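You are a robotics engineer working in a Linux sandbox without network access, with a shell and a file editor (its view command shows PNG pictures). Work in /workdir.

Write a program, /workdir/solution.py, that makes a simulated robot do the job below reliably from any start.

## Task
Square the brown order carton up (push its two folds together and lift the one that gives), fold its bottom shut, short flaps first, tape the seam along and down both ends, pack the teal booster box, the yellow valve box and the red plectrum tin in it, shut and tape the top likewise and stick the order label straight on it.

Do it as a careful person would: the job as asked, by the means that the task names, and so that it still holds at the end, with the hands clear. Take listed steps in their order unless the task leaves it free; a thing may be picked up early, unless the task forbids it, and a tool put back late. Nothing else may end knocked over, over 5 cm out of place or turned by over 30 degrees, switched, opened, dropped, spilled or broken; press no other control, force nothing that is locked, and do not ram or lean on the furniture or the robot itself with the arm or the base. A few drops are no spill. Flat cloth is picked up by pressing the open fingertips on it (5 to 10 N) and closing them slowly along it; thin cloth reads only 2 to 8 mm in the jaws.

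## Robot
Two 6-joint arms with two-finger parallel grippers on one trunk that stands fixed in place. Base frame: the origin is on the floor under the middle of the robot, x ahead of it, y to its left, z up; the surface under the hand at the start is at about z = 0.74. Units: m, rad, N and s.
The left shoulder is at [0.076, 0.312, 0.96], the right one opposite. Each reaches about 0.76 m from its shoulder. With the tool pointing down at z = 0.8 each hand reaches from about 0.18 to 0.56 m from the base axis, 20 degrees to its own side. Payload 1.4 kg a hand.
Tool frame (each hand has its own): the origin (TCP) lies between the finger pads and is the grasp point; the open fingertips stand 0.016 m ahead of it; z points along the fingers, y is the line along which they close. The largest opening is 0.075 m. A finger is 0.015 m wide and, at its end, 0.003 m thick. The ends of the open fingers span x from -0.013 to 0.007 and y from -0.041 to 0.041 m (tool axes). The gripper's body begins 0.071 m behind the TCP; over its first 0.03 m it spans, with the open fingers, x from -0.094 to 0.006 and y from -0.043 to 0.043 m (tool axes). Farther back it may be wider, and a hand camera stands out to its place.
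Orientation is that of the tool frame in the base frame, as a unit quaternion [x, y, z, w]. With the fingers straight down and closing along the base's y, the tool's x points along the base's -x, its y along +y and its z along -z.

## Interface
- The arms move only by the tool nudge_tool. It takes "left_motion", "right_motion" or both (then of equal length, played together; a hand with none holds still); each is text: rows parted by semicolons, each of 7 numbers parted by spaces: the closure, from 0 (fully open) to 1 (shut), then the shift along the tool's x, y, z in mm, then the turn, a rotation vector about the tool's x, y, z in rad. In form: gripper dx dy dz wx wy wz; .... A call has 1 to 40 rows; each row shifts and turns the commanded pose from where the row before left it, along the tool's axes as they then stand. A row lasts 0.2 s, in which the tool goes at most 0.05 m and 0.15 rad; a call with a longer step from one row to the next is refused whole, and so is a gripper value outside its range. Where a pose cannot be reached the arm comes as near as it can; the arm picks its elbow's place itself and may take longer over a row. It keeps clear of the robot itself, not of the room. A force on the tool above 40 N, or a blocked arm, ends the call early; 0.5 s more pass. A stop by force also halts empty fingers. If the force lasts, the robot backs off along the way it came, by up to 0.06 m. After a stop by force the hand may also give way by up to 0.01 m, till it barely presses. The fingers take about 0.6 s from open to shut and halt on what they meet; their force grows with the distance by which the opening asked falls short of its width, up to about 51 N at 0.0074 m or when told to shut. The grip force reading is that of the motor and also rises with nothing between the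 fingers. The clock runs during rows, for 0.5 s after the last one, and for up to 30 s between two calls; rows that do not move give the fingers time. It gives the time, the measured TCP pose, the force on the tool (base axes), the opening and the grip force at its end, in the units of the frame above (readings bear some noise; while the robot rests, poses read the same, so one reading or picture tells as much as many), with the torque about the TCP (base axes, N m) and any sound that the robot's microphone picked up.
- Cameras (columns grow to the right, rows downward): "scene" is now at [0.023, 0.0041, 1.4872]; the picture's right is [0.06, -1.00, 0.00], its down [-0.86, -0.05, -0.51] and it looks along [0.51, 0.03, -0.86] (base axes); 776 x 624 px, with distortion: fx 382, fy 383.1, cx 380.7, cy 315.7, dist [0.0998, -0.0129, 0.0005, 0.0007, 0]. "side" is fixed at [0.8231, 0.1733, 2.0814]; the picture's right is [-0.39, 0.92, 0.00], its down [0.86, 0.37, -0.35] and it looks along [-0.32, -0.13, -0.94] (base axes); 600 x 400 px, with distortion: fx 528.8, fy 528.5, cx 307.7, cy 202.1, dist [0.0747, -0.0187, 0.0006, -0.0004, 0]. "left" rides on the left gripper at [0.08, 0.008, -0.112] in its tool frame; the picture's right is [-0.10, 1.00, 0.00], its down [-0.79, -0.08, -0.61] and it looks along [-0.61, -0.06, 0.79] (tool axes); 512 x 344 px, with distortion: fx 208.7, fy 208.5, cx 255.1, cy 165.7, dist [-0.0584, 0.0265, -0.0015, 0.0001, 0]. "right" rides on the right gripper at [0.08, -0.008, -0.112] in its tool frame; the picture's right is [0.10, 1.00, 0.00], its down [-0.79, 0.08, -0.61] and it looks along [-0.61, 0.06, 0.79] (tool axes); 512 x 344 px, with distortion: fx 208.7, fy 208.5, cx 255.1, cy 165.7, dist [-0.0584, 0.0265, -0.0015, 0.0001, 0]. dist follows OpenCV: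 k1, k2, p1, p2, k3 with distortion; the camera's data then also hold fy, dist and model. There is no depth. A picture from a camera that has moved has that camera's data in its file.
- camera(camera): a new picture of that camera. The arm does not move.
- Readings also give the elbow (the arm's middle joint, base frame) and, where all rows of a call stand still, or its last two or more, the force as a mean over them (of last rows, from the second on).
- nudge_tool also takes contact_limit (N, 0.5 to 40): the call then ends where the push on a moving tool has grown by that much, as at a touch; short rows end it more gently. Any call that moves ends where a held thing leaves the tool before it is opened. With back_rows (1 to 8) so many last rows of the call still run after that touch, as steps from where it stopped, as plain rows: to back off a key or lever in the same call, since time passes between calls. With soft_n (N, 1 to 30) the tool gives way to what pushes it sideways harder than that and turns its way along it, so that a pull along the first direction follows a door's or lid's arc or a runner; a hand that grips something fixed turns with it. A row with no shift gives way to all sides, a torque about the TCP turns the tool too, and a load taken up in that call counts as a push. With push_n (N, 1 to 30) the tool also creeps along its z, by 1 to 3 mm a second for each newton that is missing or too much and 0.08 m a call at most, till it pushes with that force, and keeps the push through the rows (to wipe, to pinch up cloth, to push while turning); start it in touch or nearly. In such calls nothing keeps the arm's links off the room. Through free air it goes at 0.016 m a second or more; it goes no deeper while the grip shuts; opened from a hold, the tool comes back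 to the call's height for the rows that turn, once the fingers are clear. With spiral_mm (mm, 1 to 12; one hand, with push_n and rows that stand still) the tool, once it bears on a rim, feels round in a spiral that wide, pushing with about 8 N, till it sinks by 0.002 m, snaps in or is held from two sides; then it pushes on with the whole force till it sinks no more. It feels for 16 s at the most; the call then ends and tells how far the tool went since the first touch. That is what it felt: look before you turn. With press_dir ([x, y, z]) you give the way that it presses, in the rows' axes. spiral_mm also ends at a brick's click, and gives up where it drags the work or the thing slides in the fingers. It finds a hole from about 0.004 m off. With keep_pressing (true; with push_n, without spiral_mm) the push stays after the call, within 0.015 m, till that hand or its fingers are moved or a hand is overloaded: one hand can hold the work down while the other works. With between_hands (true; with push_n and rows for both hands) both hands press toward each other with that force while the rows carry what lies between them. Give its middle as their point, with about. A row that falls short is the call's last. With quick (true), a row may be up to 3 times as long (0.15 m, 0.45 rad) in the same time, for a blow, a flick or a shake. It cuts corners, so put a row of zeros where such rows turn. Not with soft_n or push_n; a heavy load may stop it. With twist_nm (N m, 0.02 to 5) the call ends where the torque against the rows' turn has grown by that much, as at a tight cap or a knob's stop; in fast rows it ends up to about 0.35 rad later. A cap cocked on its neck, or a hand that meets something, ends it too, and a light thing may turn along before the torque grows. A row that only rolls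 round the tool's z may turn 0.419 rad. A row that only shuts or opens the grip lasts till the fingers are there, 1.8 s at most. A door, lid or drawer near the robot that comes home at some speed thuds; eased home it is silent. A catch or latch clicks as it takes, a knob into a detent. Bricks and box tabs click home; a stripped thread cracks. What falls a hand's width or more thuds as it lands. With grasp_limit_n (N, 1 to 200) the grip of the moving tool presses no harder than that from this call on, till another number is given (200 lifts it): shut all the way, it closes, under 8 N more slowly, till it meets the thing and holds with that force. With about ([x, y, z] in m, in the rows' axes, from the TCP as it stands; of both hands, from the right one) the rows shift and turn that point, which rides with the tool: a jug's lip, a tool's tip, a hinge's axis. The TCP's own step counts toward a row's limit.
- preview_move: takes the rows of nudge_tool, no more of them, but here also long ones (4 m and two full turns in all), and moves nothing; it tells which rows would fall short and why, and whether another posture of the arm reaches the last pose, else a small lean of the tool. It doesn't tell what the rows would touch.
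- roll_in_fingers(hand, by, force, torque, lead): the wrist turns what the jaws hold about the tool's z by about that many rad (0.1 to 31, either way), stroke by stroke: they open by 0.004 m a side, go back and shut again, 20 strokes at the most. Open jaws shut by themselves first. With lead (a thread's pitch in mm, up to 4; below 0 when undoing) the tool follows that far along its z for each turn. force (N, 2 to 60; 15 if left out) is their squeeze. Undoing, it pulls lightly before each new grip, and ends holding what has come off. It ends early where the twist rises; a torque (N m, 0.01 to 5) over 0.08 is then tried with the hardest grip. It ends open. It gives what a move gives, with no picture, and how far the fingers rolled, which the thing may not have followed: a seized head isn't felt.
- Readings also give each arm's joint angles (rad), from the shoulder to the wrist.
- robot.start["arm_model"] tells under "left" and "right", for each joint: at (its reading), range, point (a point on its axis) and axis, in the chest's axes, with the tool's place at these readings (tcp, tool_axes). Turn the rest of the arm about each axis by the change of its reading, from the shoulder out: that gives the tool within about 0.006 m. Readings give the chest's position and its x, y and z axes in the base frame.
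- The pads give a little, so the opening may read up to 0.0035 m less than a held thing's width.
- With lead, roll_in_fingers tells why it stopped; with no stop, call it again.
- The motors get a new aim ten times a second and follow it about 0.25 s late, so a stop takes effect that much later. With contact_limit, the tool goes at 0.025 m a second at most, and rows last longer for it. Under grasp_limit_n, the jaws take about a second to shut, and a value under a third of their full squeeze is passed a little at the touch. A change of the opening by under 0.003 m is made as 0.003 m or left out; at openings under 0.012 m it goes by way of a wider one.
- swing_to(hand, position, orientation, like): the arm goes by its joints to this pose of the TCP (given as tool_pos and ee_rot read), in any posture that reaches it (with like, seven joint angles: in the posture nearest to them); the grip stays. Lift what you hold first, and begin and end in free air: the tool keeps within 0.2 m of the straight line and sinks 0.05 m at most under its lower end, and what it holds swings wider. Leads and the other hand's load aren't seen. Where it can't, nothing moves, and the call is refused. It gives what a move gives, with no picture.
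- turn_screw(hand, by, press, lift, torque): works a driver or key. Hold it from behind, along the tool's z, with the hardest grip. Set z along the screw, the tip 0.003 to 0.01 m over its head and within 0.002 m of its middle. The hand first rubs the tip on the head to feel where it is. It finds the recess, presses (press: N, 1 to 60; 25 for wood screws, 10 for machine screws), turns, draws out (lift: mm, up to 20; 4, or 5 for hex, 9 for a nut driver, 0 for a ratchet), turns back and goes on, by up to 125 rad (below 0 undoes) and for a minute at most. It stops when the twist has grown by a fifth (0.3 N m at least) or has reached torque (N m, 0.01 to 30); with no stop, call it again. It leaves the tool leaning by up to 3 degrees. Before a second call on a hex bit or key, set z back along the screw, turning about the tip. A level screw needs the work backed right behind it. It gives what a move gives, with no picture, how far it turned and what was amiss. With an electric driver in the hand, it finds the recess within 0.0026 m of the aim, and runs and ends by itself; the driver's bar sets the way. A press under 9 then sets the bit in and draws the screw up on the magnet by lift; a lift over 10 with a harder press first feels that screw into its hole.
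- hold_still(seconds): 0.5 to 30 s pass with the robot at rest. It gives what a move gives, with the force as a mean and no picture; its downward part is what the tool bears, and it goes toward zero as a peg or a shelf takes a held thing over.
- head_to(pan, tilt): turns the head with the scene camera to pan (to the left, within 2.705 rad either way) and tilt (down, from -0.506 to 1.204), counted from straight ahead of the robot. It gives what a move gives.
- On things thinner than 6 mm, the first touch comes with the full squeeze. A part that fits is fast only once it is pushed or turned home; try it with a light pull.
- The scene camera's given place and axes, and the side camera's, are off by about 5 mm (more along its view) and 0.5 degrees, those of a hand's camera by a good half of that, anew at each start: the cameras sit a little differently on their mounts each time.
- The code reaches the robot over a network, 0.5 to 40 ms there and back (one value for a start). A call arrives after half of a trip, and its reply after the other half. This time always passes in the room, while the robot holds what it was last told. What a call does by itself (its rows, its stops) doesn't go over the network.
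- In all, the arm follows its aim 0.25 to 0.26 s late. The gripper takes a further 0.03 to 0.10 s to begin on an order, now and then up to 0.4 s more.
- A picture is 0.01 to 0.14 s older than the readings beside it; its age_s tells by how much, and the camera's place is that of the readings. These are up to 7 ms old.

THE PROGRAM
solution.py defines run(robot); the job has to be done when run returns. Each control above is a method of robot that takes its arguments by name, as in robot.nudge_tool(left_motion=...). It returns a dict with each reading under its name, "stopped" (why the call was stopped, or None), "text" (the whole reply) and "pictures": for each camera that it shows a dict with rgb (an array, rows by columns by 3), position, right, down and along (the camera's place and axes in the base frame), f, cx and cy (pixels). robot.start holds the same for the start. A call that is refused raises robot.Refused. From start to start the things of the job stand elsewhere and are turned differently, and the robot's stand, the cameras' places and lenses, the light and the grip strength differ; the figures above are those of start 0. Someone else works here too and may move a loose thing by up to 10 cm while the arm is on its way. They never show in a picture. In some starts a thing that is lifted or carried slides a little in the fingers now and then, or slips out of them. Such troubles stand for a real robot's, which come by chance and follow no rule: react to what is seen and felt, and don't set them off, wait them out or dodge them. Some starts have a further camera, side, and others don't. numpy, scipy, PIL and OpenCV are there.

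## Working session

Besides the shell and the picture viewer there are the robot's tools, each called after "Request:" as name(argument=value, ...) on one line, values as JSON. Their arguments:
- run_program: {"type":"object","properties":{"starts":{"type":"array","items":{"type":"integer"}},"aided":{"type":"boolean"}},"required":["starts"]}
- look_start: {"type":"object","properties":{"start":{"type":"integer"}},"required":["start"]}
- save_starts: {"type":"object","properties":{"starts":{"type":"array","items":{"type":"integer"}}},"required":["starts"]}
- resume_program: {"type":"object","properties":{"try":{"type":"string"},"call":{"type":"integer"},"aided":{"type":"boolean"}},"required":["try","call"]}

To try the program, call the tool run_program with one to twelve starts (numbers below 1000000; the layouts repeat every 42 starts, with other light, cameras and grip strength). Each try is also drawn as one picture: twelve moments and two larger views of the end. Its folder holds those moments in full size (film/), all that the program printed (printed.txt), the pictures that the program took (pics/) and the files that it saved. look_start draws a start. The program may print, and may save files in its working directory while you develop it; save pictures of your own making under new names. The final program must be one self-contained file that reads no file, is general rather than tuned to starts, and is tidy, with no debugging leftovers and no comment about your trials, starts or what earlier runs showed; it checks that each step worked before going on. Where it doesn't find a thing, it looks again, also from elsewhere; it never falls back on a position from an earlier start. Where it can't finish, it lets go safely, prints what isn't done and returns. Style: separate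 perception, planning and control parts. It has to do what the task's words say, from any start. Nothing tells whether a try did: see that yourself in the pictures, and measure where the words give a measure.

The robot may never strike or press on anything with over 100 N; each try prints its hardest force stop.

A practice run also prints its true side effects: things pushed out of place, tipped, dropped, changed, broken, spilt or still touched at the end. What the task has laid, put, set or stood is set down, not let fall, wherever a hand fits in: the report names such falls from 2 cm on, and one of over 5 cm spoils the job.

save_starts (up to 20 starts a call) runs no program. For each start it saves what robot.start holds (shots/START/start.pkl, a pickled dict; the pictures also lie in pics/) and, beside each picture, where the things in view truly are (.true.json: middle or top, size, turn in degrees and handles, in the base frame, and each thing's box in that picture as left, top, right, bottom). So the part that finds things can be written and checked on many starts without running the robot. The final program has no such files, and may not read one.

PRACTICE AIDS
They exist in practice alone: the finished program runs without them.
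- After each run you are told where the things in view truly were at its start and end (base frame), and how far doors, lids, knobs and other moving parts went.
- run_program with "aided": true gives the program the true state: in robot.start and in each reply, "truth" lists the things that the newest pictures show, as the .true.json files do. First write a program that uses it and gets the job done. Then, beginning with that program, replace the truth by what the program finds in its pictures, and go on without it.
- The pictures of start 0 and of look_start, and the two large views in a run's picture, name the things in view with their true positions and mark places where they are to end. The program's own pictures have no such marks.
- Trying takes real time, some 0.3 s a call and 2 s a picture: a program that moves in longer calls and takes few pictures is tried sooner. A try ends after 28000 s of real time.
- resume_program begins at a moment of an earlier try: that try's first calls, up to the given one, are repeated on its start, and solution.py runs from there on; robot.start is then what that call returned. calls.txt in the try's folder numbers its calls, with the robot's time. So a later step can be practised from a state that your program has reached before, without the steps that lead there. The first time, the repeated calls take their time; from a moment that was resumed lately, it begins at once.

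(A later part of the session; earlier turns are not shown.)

View /workdir/tmp/a.png

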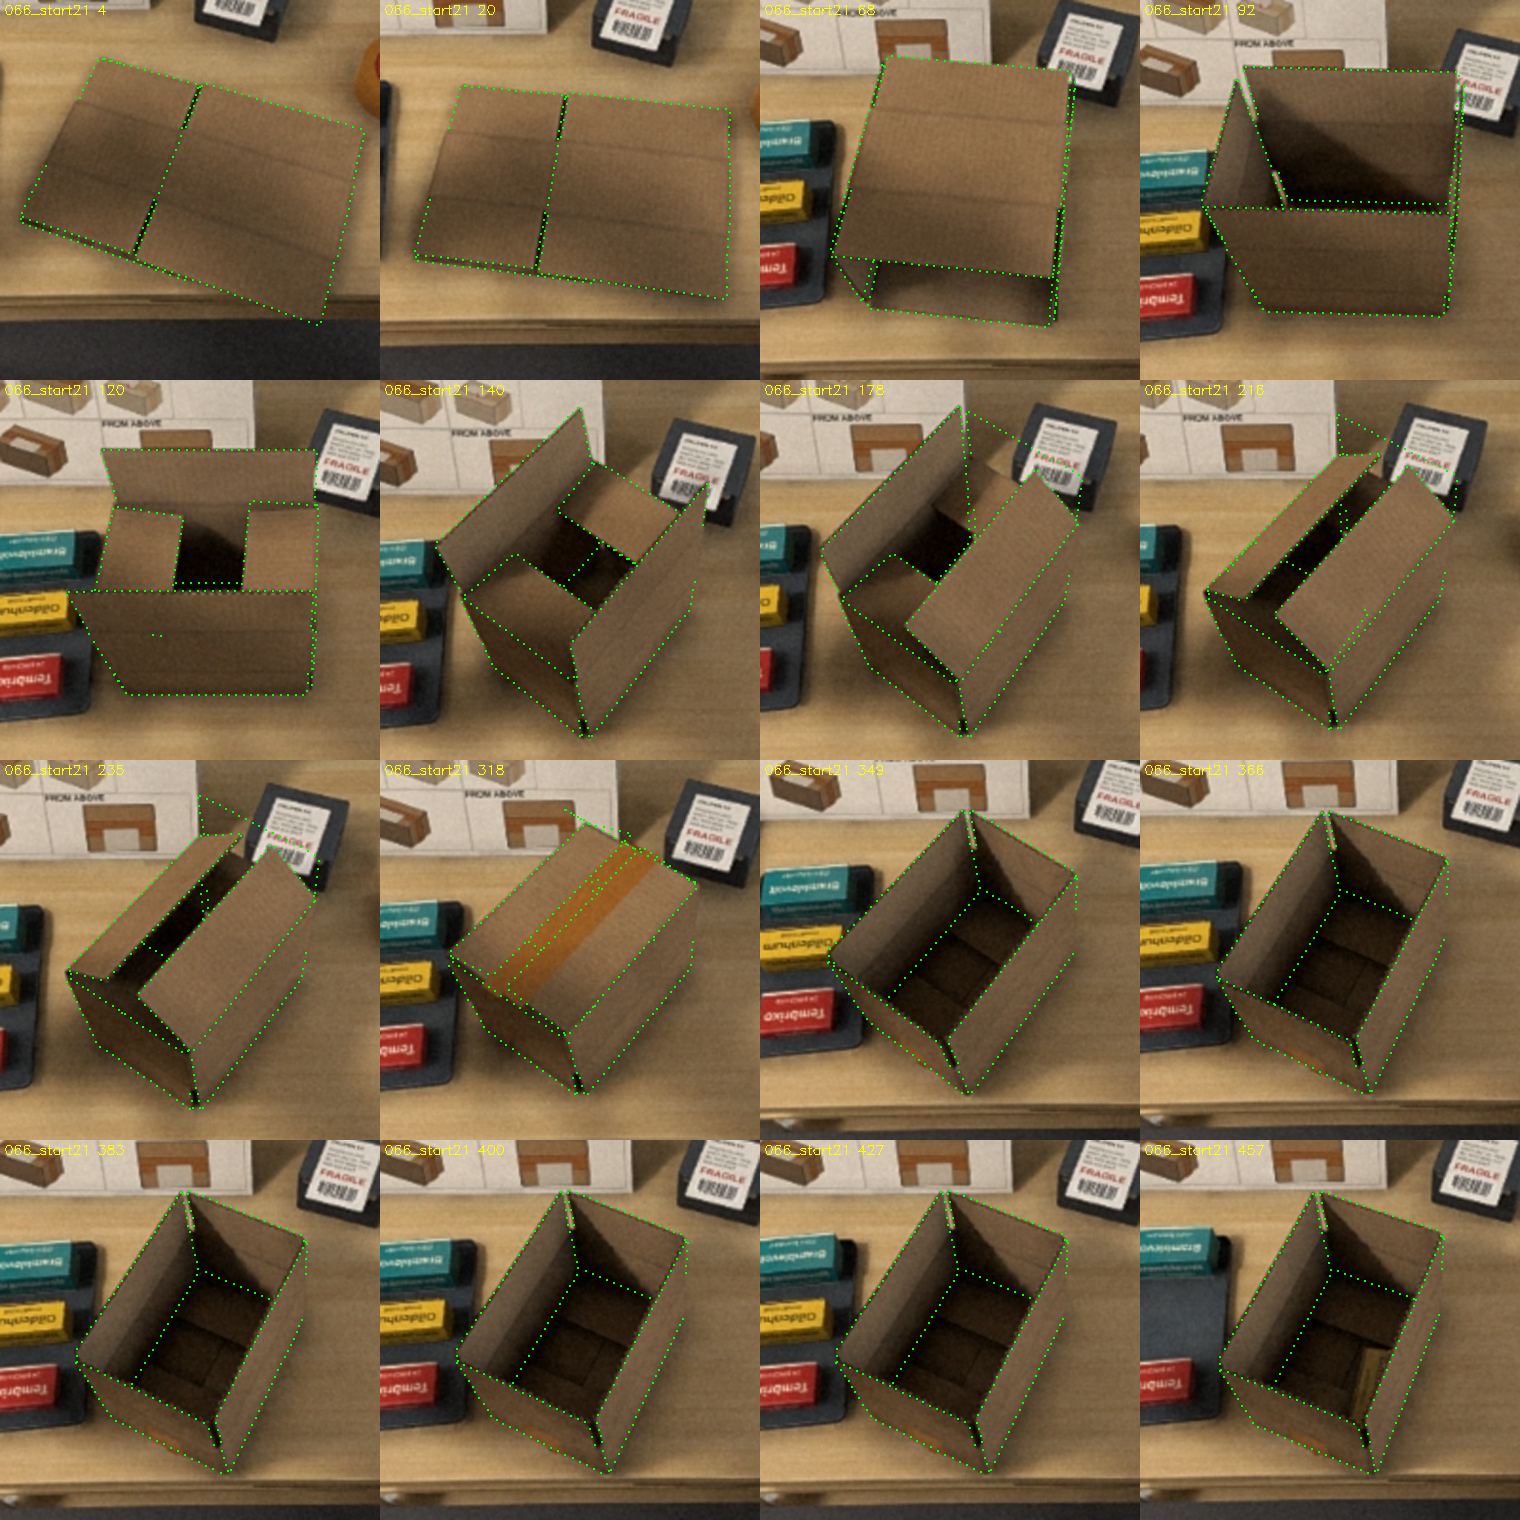

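```bash
cd /workdir; ls dev tmp | head -100; wc -l dev/*.py
```

```text
dev:
aid.py
core.py
core_v1.py
dry.py
e1.py
e10.py
e11.py
e12.py
e13.py
e14.py
e15.py
e16.py
e17.py
e18.py
e19.py
e2.py
e20.py
e21.py
e22.py
e23.py
e24.py
e25.py
e26.py
e27.py
e28.py
e29.py
e3.py
e30.py
e31.py
e32.py
e33.py
e34.py
e35.py
e36.py
e37.py
e38.py
e39.py
e4.py
e5.py
e6.py
e7.py
e8.py
e9.py
ed.py
eyes_true.py
fric.py
hooks.py
kin.py
lg.py
lg2.py
lg3.py
lib0.py
lib1.py
mk.py
mk2.py
mk3.py
mont.py
moves.py
plan.py
s1.py
s2.py
s3.py
s4.py
steps.py
stiff.py
stiff2.py
things.py
vision.py
vt.py
x1.py
x2.py

tmp:
a.png
b.png
body.py
e.py
f1.py
ims.pkl
ortho.py
p1.py
p2.py
p3.py
p4.py
s10.py
s11.py
s12.py
s13.py
s14.py
s15.py
s5.py
s6.py
s7.py
s8.py
s9.py
steps_069.py
v1.py
v2.py
v3.py
    52 dev/aid.py
   415 dev/core.py
   291 dev/core_v1.py
    88 dev/dry.py
    32 dev/e1.py
    21 dev/e10.py
    14 dev/e11.py
    30 dev/e12.py
    42 dev/e13.py
    18 dev/e14.py
    29 dev/e15.py
    21 dev/e16.py
    34 dev/e17.py
    17 dev/e18.py
    22 dev/e19.py
    36 dev/e2.py
    30 dev/e20.py
    29 dev/e21.py
    19 dev/e22.py
    23 dev/e23.py
    16 dev/e24.py
    21 dev/e25.py
    10 dev/e26.py
    52 dev/e27.py
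    25 dev/e28.py
    25 dev/e29.py
    14 dev/e3.py
    32 dev/e30.py
    29 dev/e31.py
    26 dev/e32.py
    17 dev/e33.py
    18 dev/e34.py
    30 dev/e35.py
    42 dev/e36.py
    10 dev/e37.py
    15 dev/e38.py
    22 dev/e39.py
    14 dev/e4.py
    11 dev/e5.py
    22 dev/e6.py
     3 dev/e7.py
    14 dev/e8.py
    18 dev/e9.py
     5 dev/ed.py
    84 dev/eyes_true.py
    16 dev/fric.py
    91 dev/hooks.py
    27 dev/kin.py
    10 dev/lg.py
    10 dev/lg2.py
    14 dev/lg3.py
    89 dev/lib0.py
   173 dev/lib1.py
    22 dev/mk.py
    21 dev/mk2.py
    14 dev/mk3.py
    17 dev/mont.py
   344 dev/moves.py
   103 dev/plan.py
    46 dev/s1.py
    18 dev/s2.py
    15 dev/s3.py
    10 dev/s4.py
   491 dev/steps.py
    12 dev/stiff.py
    12 dev/stiff2.py
    27 dev/things.py
   292 dev/vision.py
    24 dev/vt.py
    24 dev/x1.py
    28 dev/x2.py
  3788 total
```

```bash
cd /workdir; cat dev/core.py dev/things.py
```

```text
import collections
import contextlib
import functools
import itertools
import re

import cv2
import numpy as np
from scipy.spatial.transform import Rotation


class Failed(Exception):
    """A step did not work."""


def check(condition, trouble):
    if not condition:
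        raise Failed(trouble)


# ======================================================================================
# Geometry
# ======================================================================================
X, Y, Z = np.eye(3)
ZERO = np.zeros(3)
HANDS = ('left', 'right')
TABLE = 0.74


def sin(deg):
    return np.sin(np.radians(deg))


def cos(deg):
    return np.cos(np.radians(deg))


def unit(v):
    return np.asarray(v, float) / np.linalg.norm(v)


def heading(deg):
    return np.array([cos(deg), sin(deg), 0.0])


def bearing(v):
    return float(np.degrees(np.arctan2(v[1], v[0])))


def wrap(deg, period=360):
    return (deg + period / 2) % period - period / 2


def turn(axis, deg):
    return Rotation.from_rotvec(unit(axis) * np.radians(deg)).as_matrix()


def rotvec(R):
    return Rotation.from_matrix(R).as_rotvec()


def axes(z, x=None, y=None):
    """The rotation with this z axis whose x (or y) axis lies nearest to the given one."""
    z = unit(z)
    x = np.cross(y, z) if x is None else np.asarray(x, float)
    x = unit(x - z * (x @ z))
    return np.column_stack([x, np.cross(z, x), z])


def pose(p, R=np.eye(3)):
    T = np.eye(4)
    T[:3, :3], T[:3, 3] = R, p
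    return T


def flat_pose(x, y, deg, z=TABLE):
    return pose([x, y, z], turn(Z, deg))


def yaw_of(T):
    return bearing(T[:3, 0])


def inv(T):
    return pose(-T[:3, :3].T @ T[:3, 3], T[:3, :3].T)


def at(T, p):
    return np.asarray(p, float) @ T[:3, :3].T + T[:3, 3]


def shifted(T, d):
    return pose(T[:3, 3] + d, T[:3, :3])


def blend(A, B, f):
    spin = Rotation.from_rotvec(f * rotvec(A[:3, :3].T @ B[:3, :3])).as_matrix()
    return pose(A[:3, 3] + f * (B[:3, 3] - A[:3, 3]), A[:3, :3] @ spin)


def apart(A, B):
    """Distance and angle (degrees) between two poses."""
    return np.linalg.norm(A[:3, 3] - B[:3, 3]), np.degrees(np.linalg.norm(rotvec(A[:3, :3].T @ B[:3, :3])))


def near(A, B, distance, angle):
    return bool(np.all(np.array(apart(A, B)) < (distance, angle)))


def corners(low, high):
    return np.array([[x, y, z] for x in (low[0], high[0]) for y in (low[1], high[1]) for z in (low[2], high[2])])


def steps_between(A, B, step, spin):
    distance, angle = apart(A, B)
    return max(1, int(np.ceil(max(distance / step, np.radians(angle) / spin))))


# ======================================================================================
# The robot's arms
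# ======================================================================================
LOW = np.array([-2.583, -1.536, 0.40, -1.536, 0.035, -2.059])
HIGH = np.array([3.019, 2.059, 3.054, 1.536, 3.107, 2.059])
UPPER_ARM, FOREARM, ELBOW_CRANK = 0.264, 0.25224, 0.24018
STIFFNESS = np.array([80.0, 80.0, 80.0, 10.0, 10.0, 10.0])         # N m / rad
JOINT_LAG = np.array([0.0055, 0.015, 0.0145, 0.015, 0.0145, 0.012])  # rad lost to friction
JOINT_SAG = np.array([0.0, 0.002, 0.003, 0.0, 0.0, 0.0])
JOINT_DOUBT = np.array([0.6, 1.2, 1.2, 0.15, 0.15, 0.12])           # N m of friction
JAWS = 0.075
PINCHED = 0.001                                                    # the jaws read more than this on card
NO_LOAD = (0.0, ZERO)
NAIL = np.array([-0.003, 0.0, 0.016])                              # middle of the fingertips, tool frame


def side(hand):
    return 1 if hand == 'right' else -1


def other_hand(hand):
    return HANDS[hand == 'left']


def shoulder(hand):
    return np.array([0.06, -0.3 * side(hand), 0.9601])


def solve(hand, T):
    """Joint angles for a tool pose, and by how much they stay within the limits."""
    s, x, z = side(hand), T[:3, 0], T[:3, 2]
    rel = T[:3, 3] - 0.1663 * z - 0.044 * x - shoulder(hand)
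    azimuth = np.arctan2(rel[1], rel[0])
    out, across = heading(np.degrees(azimuth)), heading(np.degrees(azimuth) + 90)
    yaw, pitch = np.arcsin(np.clip(z @ across, -1, 1)), np.arctan2(-z[2], z @ out)
    x0 = np.cross(across, out * np.cos(pitch) - Z * np.sin(pitch))
    roll = np.arctan2(x @ np.cross(z, x0), x @ x0)
    r, up = np.hypot(rel[0], rel[1]) - 0.02 - 0.074 * np.cos(pitch), rel[2] + 0.074 * np.sin(pitch)
    a, b, span = UPPER_ARM, FOREARM, np.hypot(r, up)
    d = np.clip(span, 0.02, a + b - 1e-6)
    q2 = np.arctan2(r, up) - np.arccos(np.clip((a * a + d * d - b * b) / (2 * a * d), -1, 1))
    q3 = np.pi - np.arccos(np.clip((a * a + b * b - d * d) / (2 * a * b), -1, 1)) + ELBOW_CRANK
    q = np.array([s * azimuth, q2, q3, pitch - q2 - q3 + np.pi / 2, np.pi / 2 - s * yaw, s * roll])
    return q, min((q - LOW).min(), (HIGH - q).min(), (a + b - span - 0.005) * 8)


def chain(hand, q):
    """The tool pose, a point on each joint's axis, and those axes."""
    s = side(hand)
    out, across = heading(np.degrees(s * q[0])), heading(np.degrees(s * q[0]) + 90)

    def pitched(angle):
        return out * np.cos(angle) - Z * np.sin(angle)

    base = shoulder(hand)
    second = base + 0.02 * out
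    elbow = second + UPPER_ARM * pitched(q[1] - np.pi / 2)
    fourth = elbow + FOREARM * pitched(q[1] + q[2] - np.pi / 2 - ELBOW_CRANK)
    d = pitched(q[1] + q[2] + q[3] - np.pi / 2)
    wrist, yaw = fourth + 0.074 * d, -s * (q[4] - np.pi / 2)
    z, x0 = d * np.cos(yaw) + across * np.sin(yaw), np.cross(across, d)
    x = x0 * np.cos(s * q[5]) + np.cross(z, x0) * np.sin(s * q[5])
    tool = pose(wrist + 0.1663 * z + 0.044 * x, np.column_stack([x, np.cross(z, x), z]))
    return tool, np.array([base, second, elbow, fourth, wrist, wrist]), np.array([s * Z, across, across, across, s * x0, s * z])


def forward(hand, q):
    return chain(hand, q)[0]


def jacobian(hand, q, point=ZERO):
    """Of a point given in the tool frame."""
    tool, points, joint_axes = chain(hand, q)
    return np.vstack([np.cross(joint_axes, at(tool, point) - points).T, joint_axes.T])


def nearest_posture(hand, T):
    """The joint angles for a pose. Beyond their limits the tool tilts, so that the fingertips still get to their place."""
    q, margin = solve(hand, T)
    low, high = LOW + 0.04, HIGH - 0.04
    for _ in range(3 * (margin < 0.04)):
        q = np.clip(q, low, high)
        J = jacobian(hand, q, NAIL)[:3] * ((q > low) & (q < high))
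        q = q + J.T @ np.linalg.solve(J @ J.T + 1e-4 * np.eye(3), at(T, NAIL) - at(forward(hand, q), NAIL))
    return np.clip(q, low, high)


def pointing(towards, pitch):
    """The tool pointing this way over the table and so many degrees downward, with its camera underneath."""
    return axes(cos(pitch) * towards - sin(pitch) * Z, x=-sin(pitch) * towards - cos(pitch) * Z)


def reach(hand, places, R, point=NAIL):
    """The least margin to the joint limits with a point of the tool at these places."""
    return min(solve(hand, pose(p - R @ point, R))[1] for p in np.atleast_2d(places))


def eased(hand, places, R, point=NAIL, margin=0.08, axis=None):
    """The orientation, turned as little as the arm needs to reach all these places: forward or back, or about an axis."""
    if axis is None:
        axis = np.cross(np.mean(np.atleast_2d(places), axis=0) - shoulder(hand), Z)
    options = [turn(axis, deg) @ R for deg in sorted(range(-46, 47, 2), key=abs)]
    for option in options:
        if reach(hand, places, option, point) >= margin:
            return option
    return max(options, key=lambda option: reach(hand, places, option, point))


class Goal:
    """A tool pose, with the force that the tool is to put on its work at a point of the tool."""

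    def __init__(self, T, force=ZERO, point=NAIL, torque=ZERO):
        self.T = T
        self.wrench = np.concatenate([force, np.cross(T[:3, :3] @ point, force) + torque])

    @classmethod
    def of(cls, goal):
        return goal if isinstance(goal, cls) else cls(goal)

    def towards(self, other, f):
        wrench = self.wrench + f * (other.wrench - self.wrench)
        return Goal(blend(self.T, other.T, f), wrench[:3], ZERO, wrench[3:])

    def shifted(self, d):
        return Goal(shifted(self.T, d), self.wrench[:3], ZERO, self.wrench[3:])


def touch(place, R, force=ZERO, point=NAIL):
    """The goal that brings a point of the tool to a place."""
    return Goal(pose(place - R @ point, R), force, point)


class Arms:
    """Drives both arms. The joints are springs with friction, so the command leads each goal by the
    deflection that its force, the load in the hand and the friction will cause."""

    def __init__(self, robot):
        self.robot, self.state = robot, robot.start
        self.aim, self.goal, self.slack, self.trim = {}, {}, {}, {}
        self.opening = {h: JAWS for h in HANDS}
        self.load = dict.fromkeys(HANDS, NO_LOAD)
        self.sounds = []
        for hand in HANDS:
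            self._take_over(hand, self.pose(hand))

    def _take_over(self, hand, T):
        self.aim[hand], self.goal[hand] = T, Goal(T)
        self.slack[hand], self.trim[hand] = np.zeros(6), np.zeros(6)

    def pose(self, hand):
        return pose(self.state[hand + '_tool_pos'], Rotation.from_quat(self.state[hand + '_ee_rot']).as_matrix())

    def tip(self, hand, point=NAIL):
        return at(self.pose(hand), point)

    def width(self, hand):
        return self.state[hand + '_width']

    def _lead(self, hand, q, wrench):
        """The command that holds the joints at these angles."""
        weight, centre = self.load[hand]
        torque = jacobian(hand, q).T @ wrench + jacobian(hand, q, centre)[2] * weight
        q = q + torque / STIFFNESS + JOINT_LAG * self.slack[hand] - JOINT_SAG + self.trim[hand]
        return forward(hand, np.clip(q, LOW + 0.02, HIGH - 0.02))

    def _command(self, hand, goal):
        q, before = nearest_posture(hand, goal.T), nearest_posture(hand, self.goal[hand].T)
        self.goal[hand] = goal
        self.slack[hand] = np.clip(self.slack[hand] + (q - before) / 0.004, -1, 1)
        return self._lead(hand, q, goal.wrench)

    def _rows(self, ways):
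        def row(hand, D):
            return ' '.join('%.5f' % v for v in (1 - self.opening[hand] / JAWS, *D[:3, 3] * 1000, *rotvec(D[:3, :3])))

        return {h + '_motion': ';'.join(row(h, inv(A) @ B) for A, B in zip(way, way[1:41])) for h, way in ways.items()}

    def _halt_where_short(self, ways):
        """The robot would silently change a command that it cannot follow, so a hand stops just before such a row."""
        halted = set()
        for _ in ways:
            found = re.findall(r'(left|right) hand would fall short: row (\d+)', self.robot.preview_move(**self._rows(ways))['text'])
            short = [(int(row), hand) for hand, row in found if hand in ways and hand not in halted]
            if not short:
                break
            row, hand = min(short)
            ways[hand][row:] = [ways[hand][row - 1]] * len(ways[hand][row:])
            halted.add(hand)
        return bool(halted)

    def _play(self, paths, **options):
        """Sends goals, one a row. False if some were out of reach."""
        ways, halted = {h: [self.aim[h]] for h in paths}, False
        for goals in zip(*paths.values()):
            aims = {h: self._command(h, g) for h, g in zip(paths, goals)}
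            n = max(steps_between(way[-1], aims[h], 0.048, 0.145) for h, way in ways.items())
            for h, way in ways.items():
                way += [blend(way[-1], aims[h], (i + 1) / n) for i in range(n)]
        while any(len(way) > 1 for way in ways.values()):
            halted |= self._halt_where_short(ways)
            self.state = self.robot.nudge_tool(**self._rows(ways), **options)
            self.sounds += re.findall(r'rip|snap|thud', ''.join(re.findall(r'heard:.*', self.state['text'])))
            if self.state['stopped']:
                for h in HANDS:
                    self._take_over(h, self.pose(h))
                raise Failed(self.state['stopped'])
            ways = {h: way[min(40, len(way) - 1):] for h, way in ways.items()}
            self.aim.update({h: way[0] for h, way in ways.items()})
        return not halted

    def move(self, step=0.03, spin=0.12, rest=0, **ways):
        """Straight lines through each hand's goals; both hands reach their n-th goal together."""
        given = {h: ways.pop(h) for h in HANDS if h in ways}
        given = {h: [Goal.of(g) for g in (w if isinstance(w, list) else [w])] for h, w in given.items()}
        paths = {h: [self.goal[h]] for h in given}
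        for k in range(max(map(len, given.values()))):
            legs = {h: (paths[h][-1], w[min(k, len(w) - 1)]) for h, w in given.items()}
            n = max(max(steps_between(a.T, b.T, step, spin), int(np.ceil(np.linalg.norm((a.wrench - b.wrench)[:3]) / 3)))
                    for a, b in legs.values())
            for h, (a, b) in legs.items():
                paths[h] += [a.towards(b, (i + 1) / n) for i in range(n)]
        return self._play({h: p[1:] + p[-1:] * rest for h, p in paths.items()}, **ways)

    def both(self, stages, **options):
        return self.move(**{h: [stage[h] for stage in stages] for h in HANDS}, **options)

    def swing(self, step=0.045, **goals):
        """Through free air, joint by joint."""
        ends = {h: (nearest_posture(h, self.goal[h].T), nearest_posture(h, Goal.of(g).T)) for h, g in goals.items()}
        n = 1 + int(max(np.abs(b - a).max() for a, b in ends.values()) / 0.09)
        ways = {h: [forward(h, a + (b - a) * i / n) for i in range(1, n)] + [goals[h]] for h, (a, b) in ends.items()}
        if self.move(step=step, spin=0.14, rest=1, **ways):
            return True
        for hand, goal in goals.items():
            if not near(self.pose(hand), Goal.of(goal).T, 0.025, 10):
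                self._swing_by_robot(hand, Goal.of(goal).T)
        return all(near(self.pose(h), Goal.of(g).T, 0.025, 10) for h, g in goals.items())

    def _swing_by_robot(self, hand, T):
        """Lets the robot find the way where it would not follow the rows."""
        try:
            self.state = self.robot.swing_to(hand=hand, position=list(T[:3, 3]),
                                             orientation=list(Rotation.from_matrix(T[:3, :3]).as_quat()))
        except self.robot.Refused:
            return
        self._take_over(hand, self.pose(hand))
        if not self.state['stopped']:
            self.find_aim(hand)
            self.move(rest=1, **{hand: T})

    def find_aim(self, hand):
        """In free air the command can be told from where the joints stand."""
        self.aim[hand] = self._lead(hand, solve(hand, self.pose(hand))[0], np.zeros(6))

    def shift(self, step=0.03, **offsets):
        """Moves on from the last goals, without their forces."""
        return self.move(step=step, **{h: shifted(self.goal[h].T, d) for h, d in offsets.items()})

    def jaws(self, rest=1, grasp_limit_n=None, **openings):
        self.opening.update(openings)
        options = {'grasp_limit_n': grasp_limit_n} if grasp_limit_n else {}
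        return self._play({h: [self.goal[h]] * rest for h in openings}, **options)

    def wait(self, seconds):
        self.state = self.robot.hold_still(seconds=seconds)

    def insist(self, hand, gain=0.8, most=(0.06, 0.06, 0.06, 0.2, 0.2, 0.1)):
        """Adds what the joints still lack to the commands that follow."""
        lack = nearest_posture(hand, self.goal[hand].T) - solve(hand, self.pose(hand))[0]
        self.trim[hand] = np.clip(self.trim[hand] + gain * lack, -np.array(most), most)

    def strive(self, within=0.004, rounds=3, step=0.012, **goals):
        """Goes to the goals against something that yields, pushing harder for as long as a tip falls short."""
        self.move(step=step, rest=1, **goals)
        for _ in range(rounds):
            short = max(np.linalg.norm(self.miss(h)) for h in goals)
            for hand in goals:
                self.insist(hand)
            if short < within:
                return True
            self.move(rest=1, **goals)
        return False

    def relax(self):
        self.trim = {h: np.zeros(6) for h in HANDS}

    def miss(self, hand, point=NAIL):
        """Where the point is, from where it should be."""
        return self.tip(hand, point) - at(self.goal[hand].T, point)

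    def force(self, hand, point=NAIL):
        """What the hand puts on its work at that point, judged by how far the joints lag."""
        q = solve(hand, self.pose(hand))[0]
        weight, centre = self.load[hand]
        lag = solve(hand, self.aim[hand])[0] - q - 0.7 * JOINT_LAG * self.slack[hand] + JOINT_SAG
        torque = STIFFNESS * lag - jacobian(hand, q, centre)[2] * weight
        return np.linalg.lstsq(jacobian(hand, q, point)[:3].T / JOINT_DOUBT[:, None], torque / JOINT_DOUBT, rcond=None)[0]


# ======================================================================================
# The things of the job
# ======================================================================================
# The carton's frame lies on the table, x along the long walls. Its origin is under the middle of the
# carton, or of the lower long wall while the carton is still flat or lies as a tube.
LENGTH, WIDTH, HEIGHT, FLAP, BOARD = 0.22, 0.15, 0.10, 0.075, 0.0035
END, FLANK = LENGTH / 2 + BOARD, WIDTH / 2 + BOARD         # from the middle to the outer faces
BOTTOM_UP, UPRIGHT = 0.1775, 0.105                         # height of the upper long flaps' hinges
FLOOR = 0.008                                              # height of the upright carton's floor

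# The gun's frame is in the middle of its handle, x towards its head, z up while it lies on the table.
GUN_LEVEL, GUN_WEIGHT = TABLE + 0.029, 4.0
GUN_BALANCE = np.array([0.11, 0.01, 0.0])
ROLL, ROLL_RADIUS = np.array([0.1295, 0.026, 0.0]), 0.0535
ROLLER, ROLLER_RADIUS = np.array([0.2355, -0.0335, 0.0]), 0.012
TAIL = 0.055                                               # of tape down each end wall

# Items and label have their frames in their middles, x along their length (away from the robot, for the label).
ITEMS = {'red plectrum tin': np.array([0.085, 0.052, 0.022]),
         'teal booster box': np.array([0.105, 0.055, 0.042]),
         'yellow valve box': np.array([0.100, 0.040, 0.040])}
TRAY_LEVEL = TABLE + 0.004
LABEL, LABEL_LEVEL = np.array([0.114, 0.076, 0.0]), TABLE + 0.075
CLEAR = TABLE + BOTTOM_UP + FLAP + 0.02                    # nothing of the job stands this high
Item = collections.namedtuple('Item', 'pose size')
```

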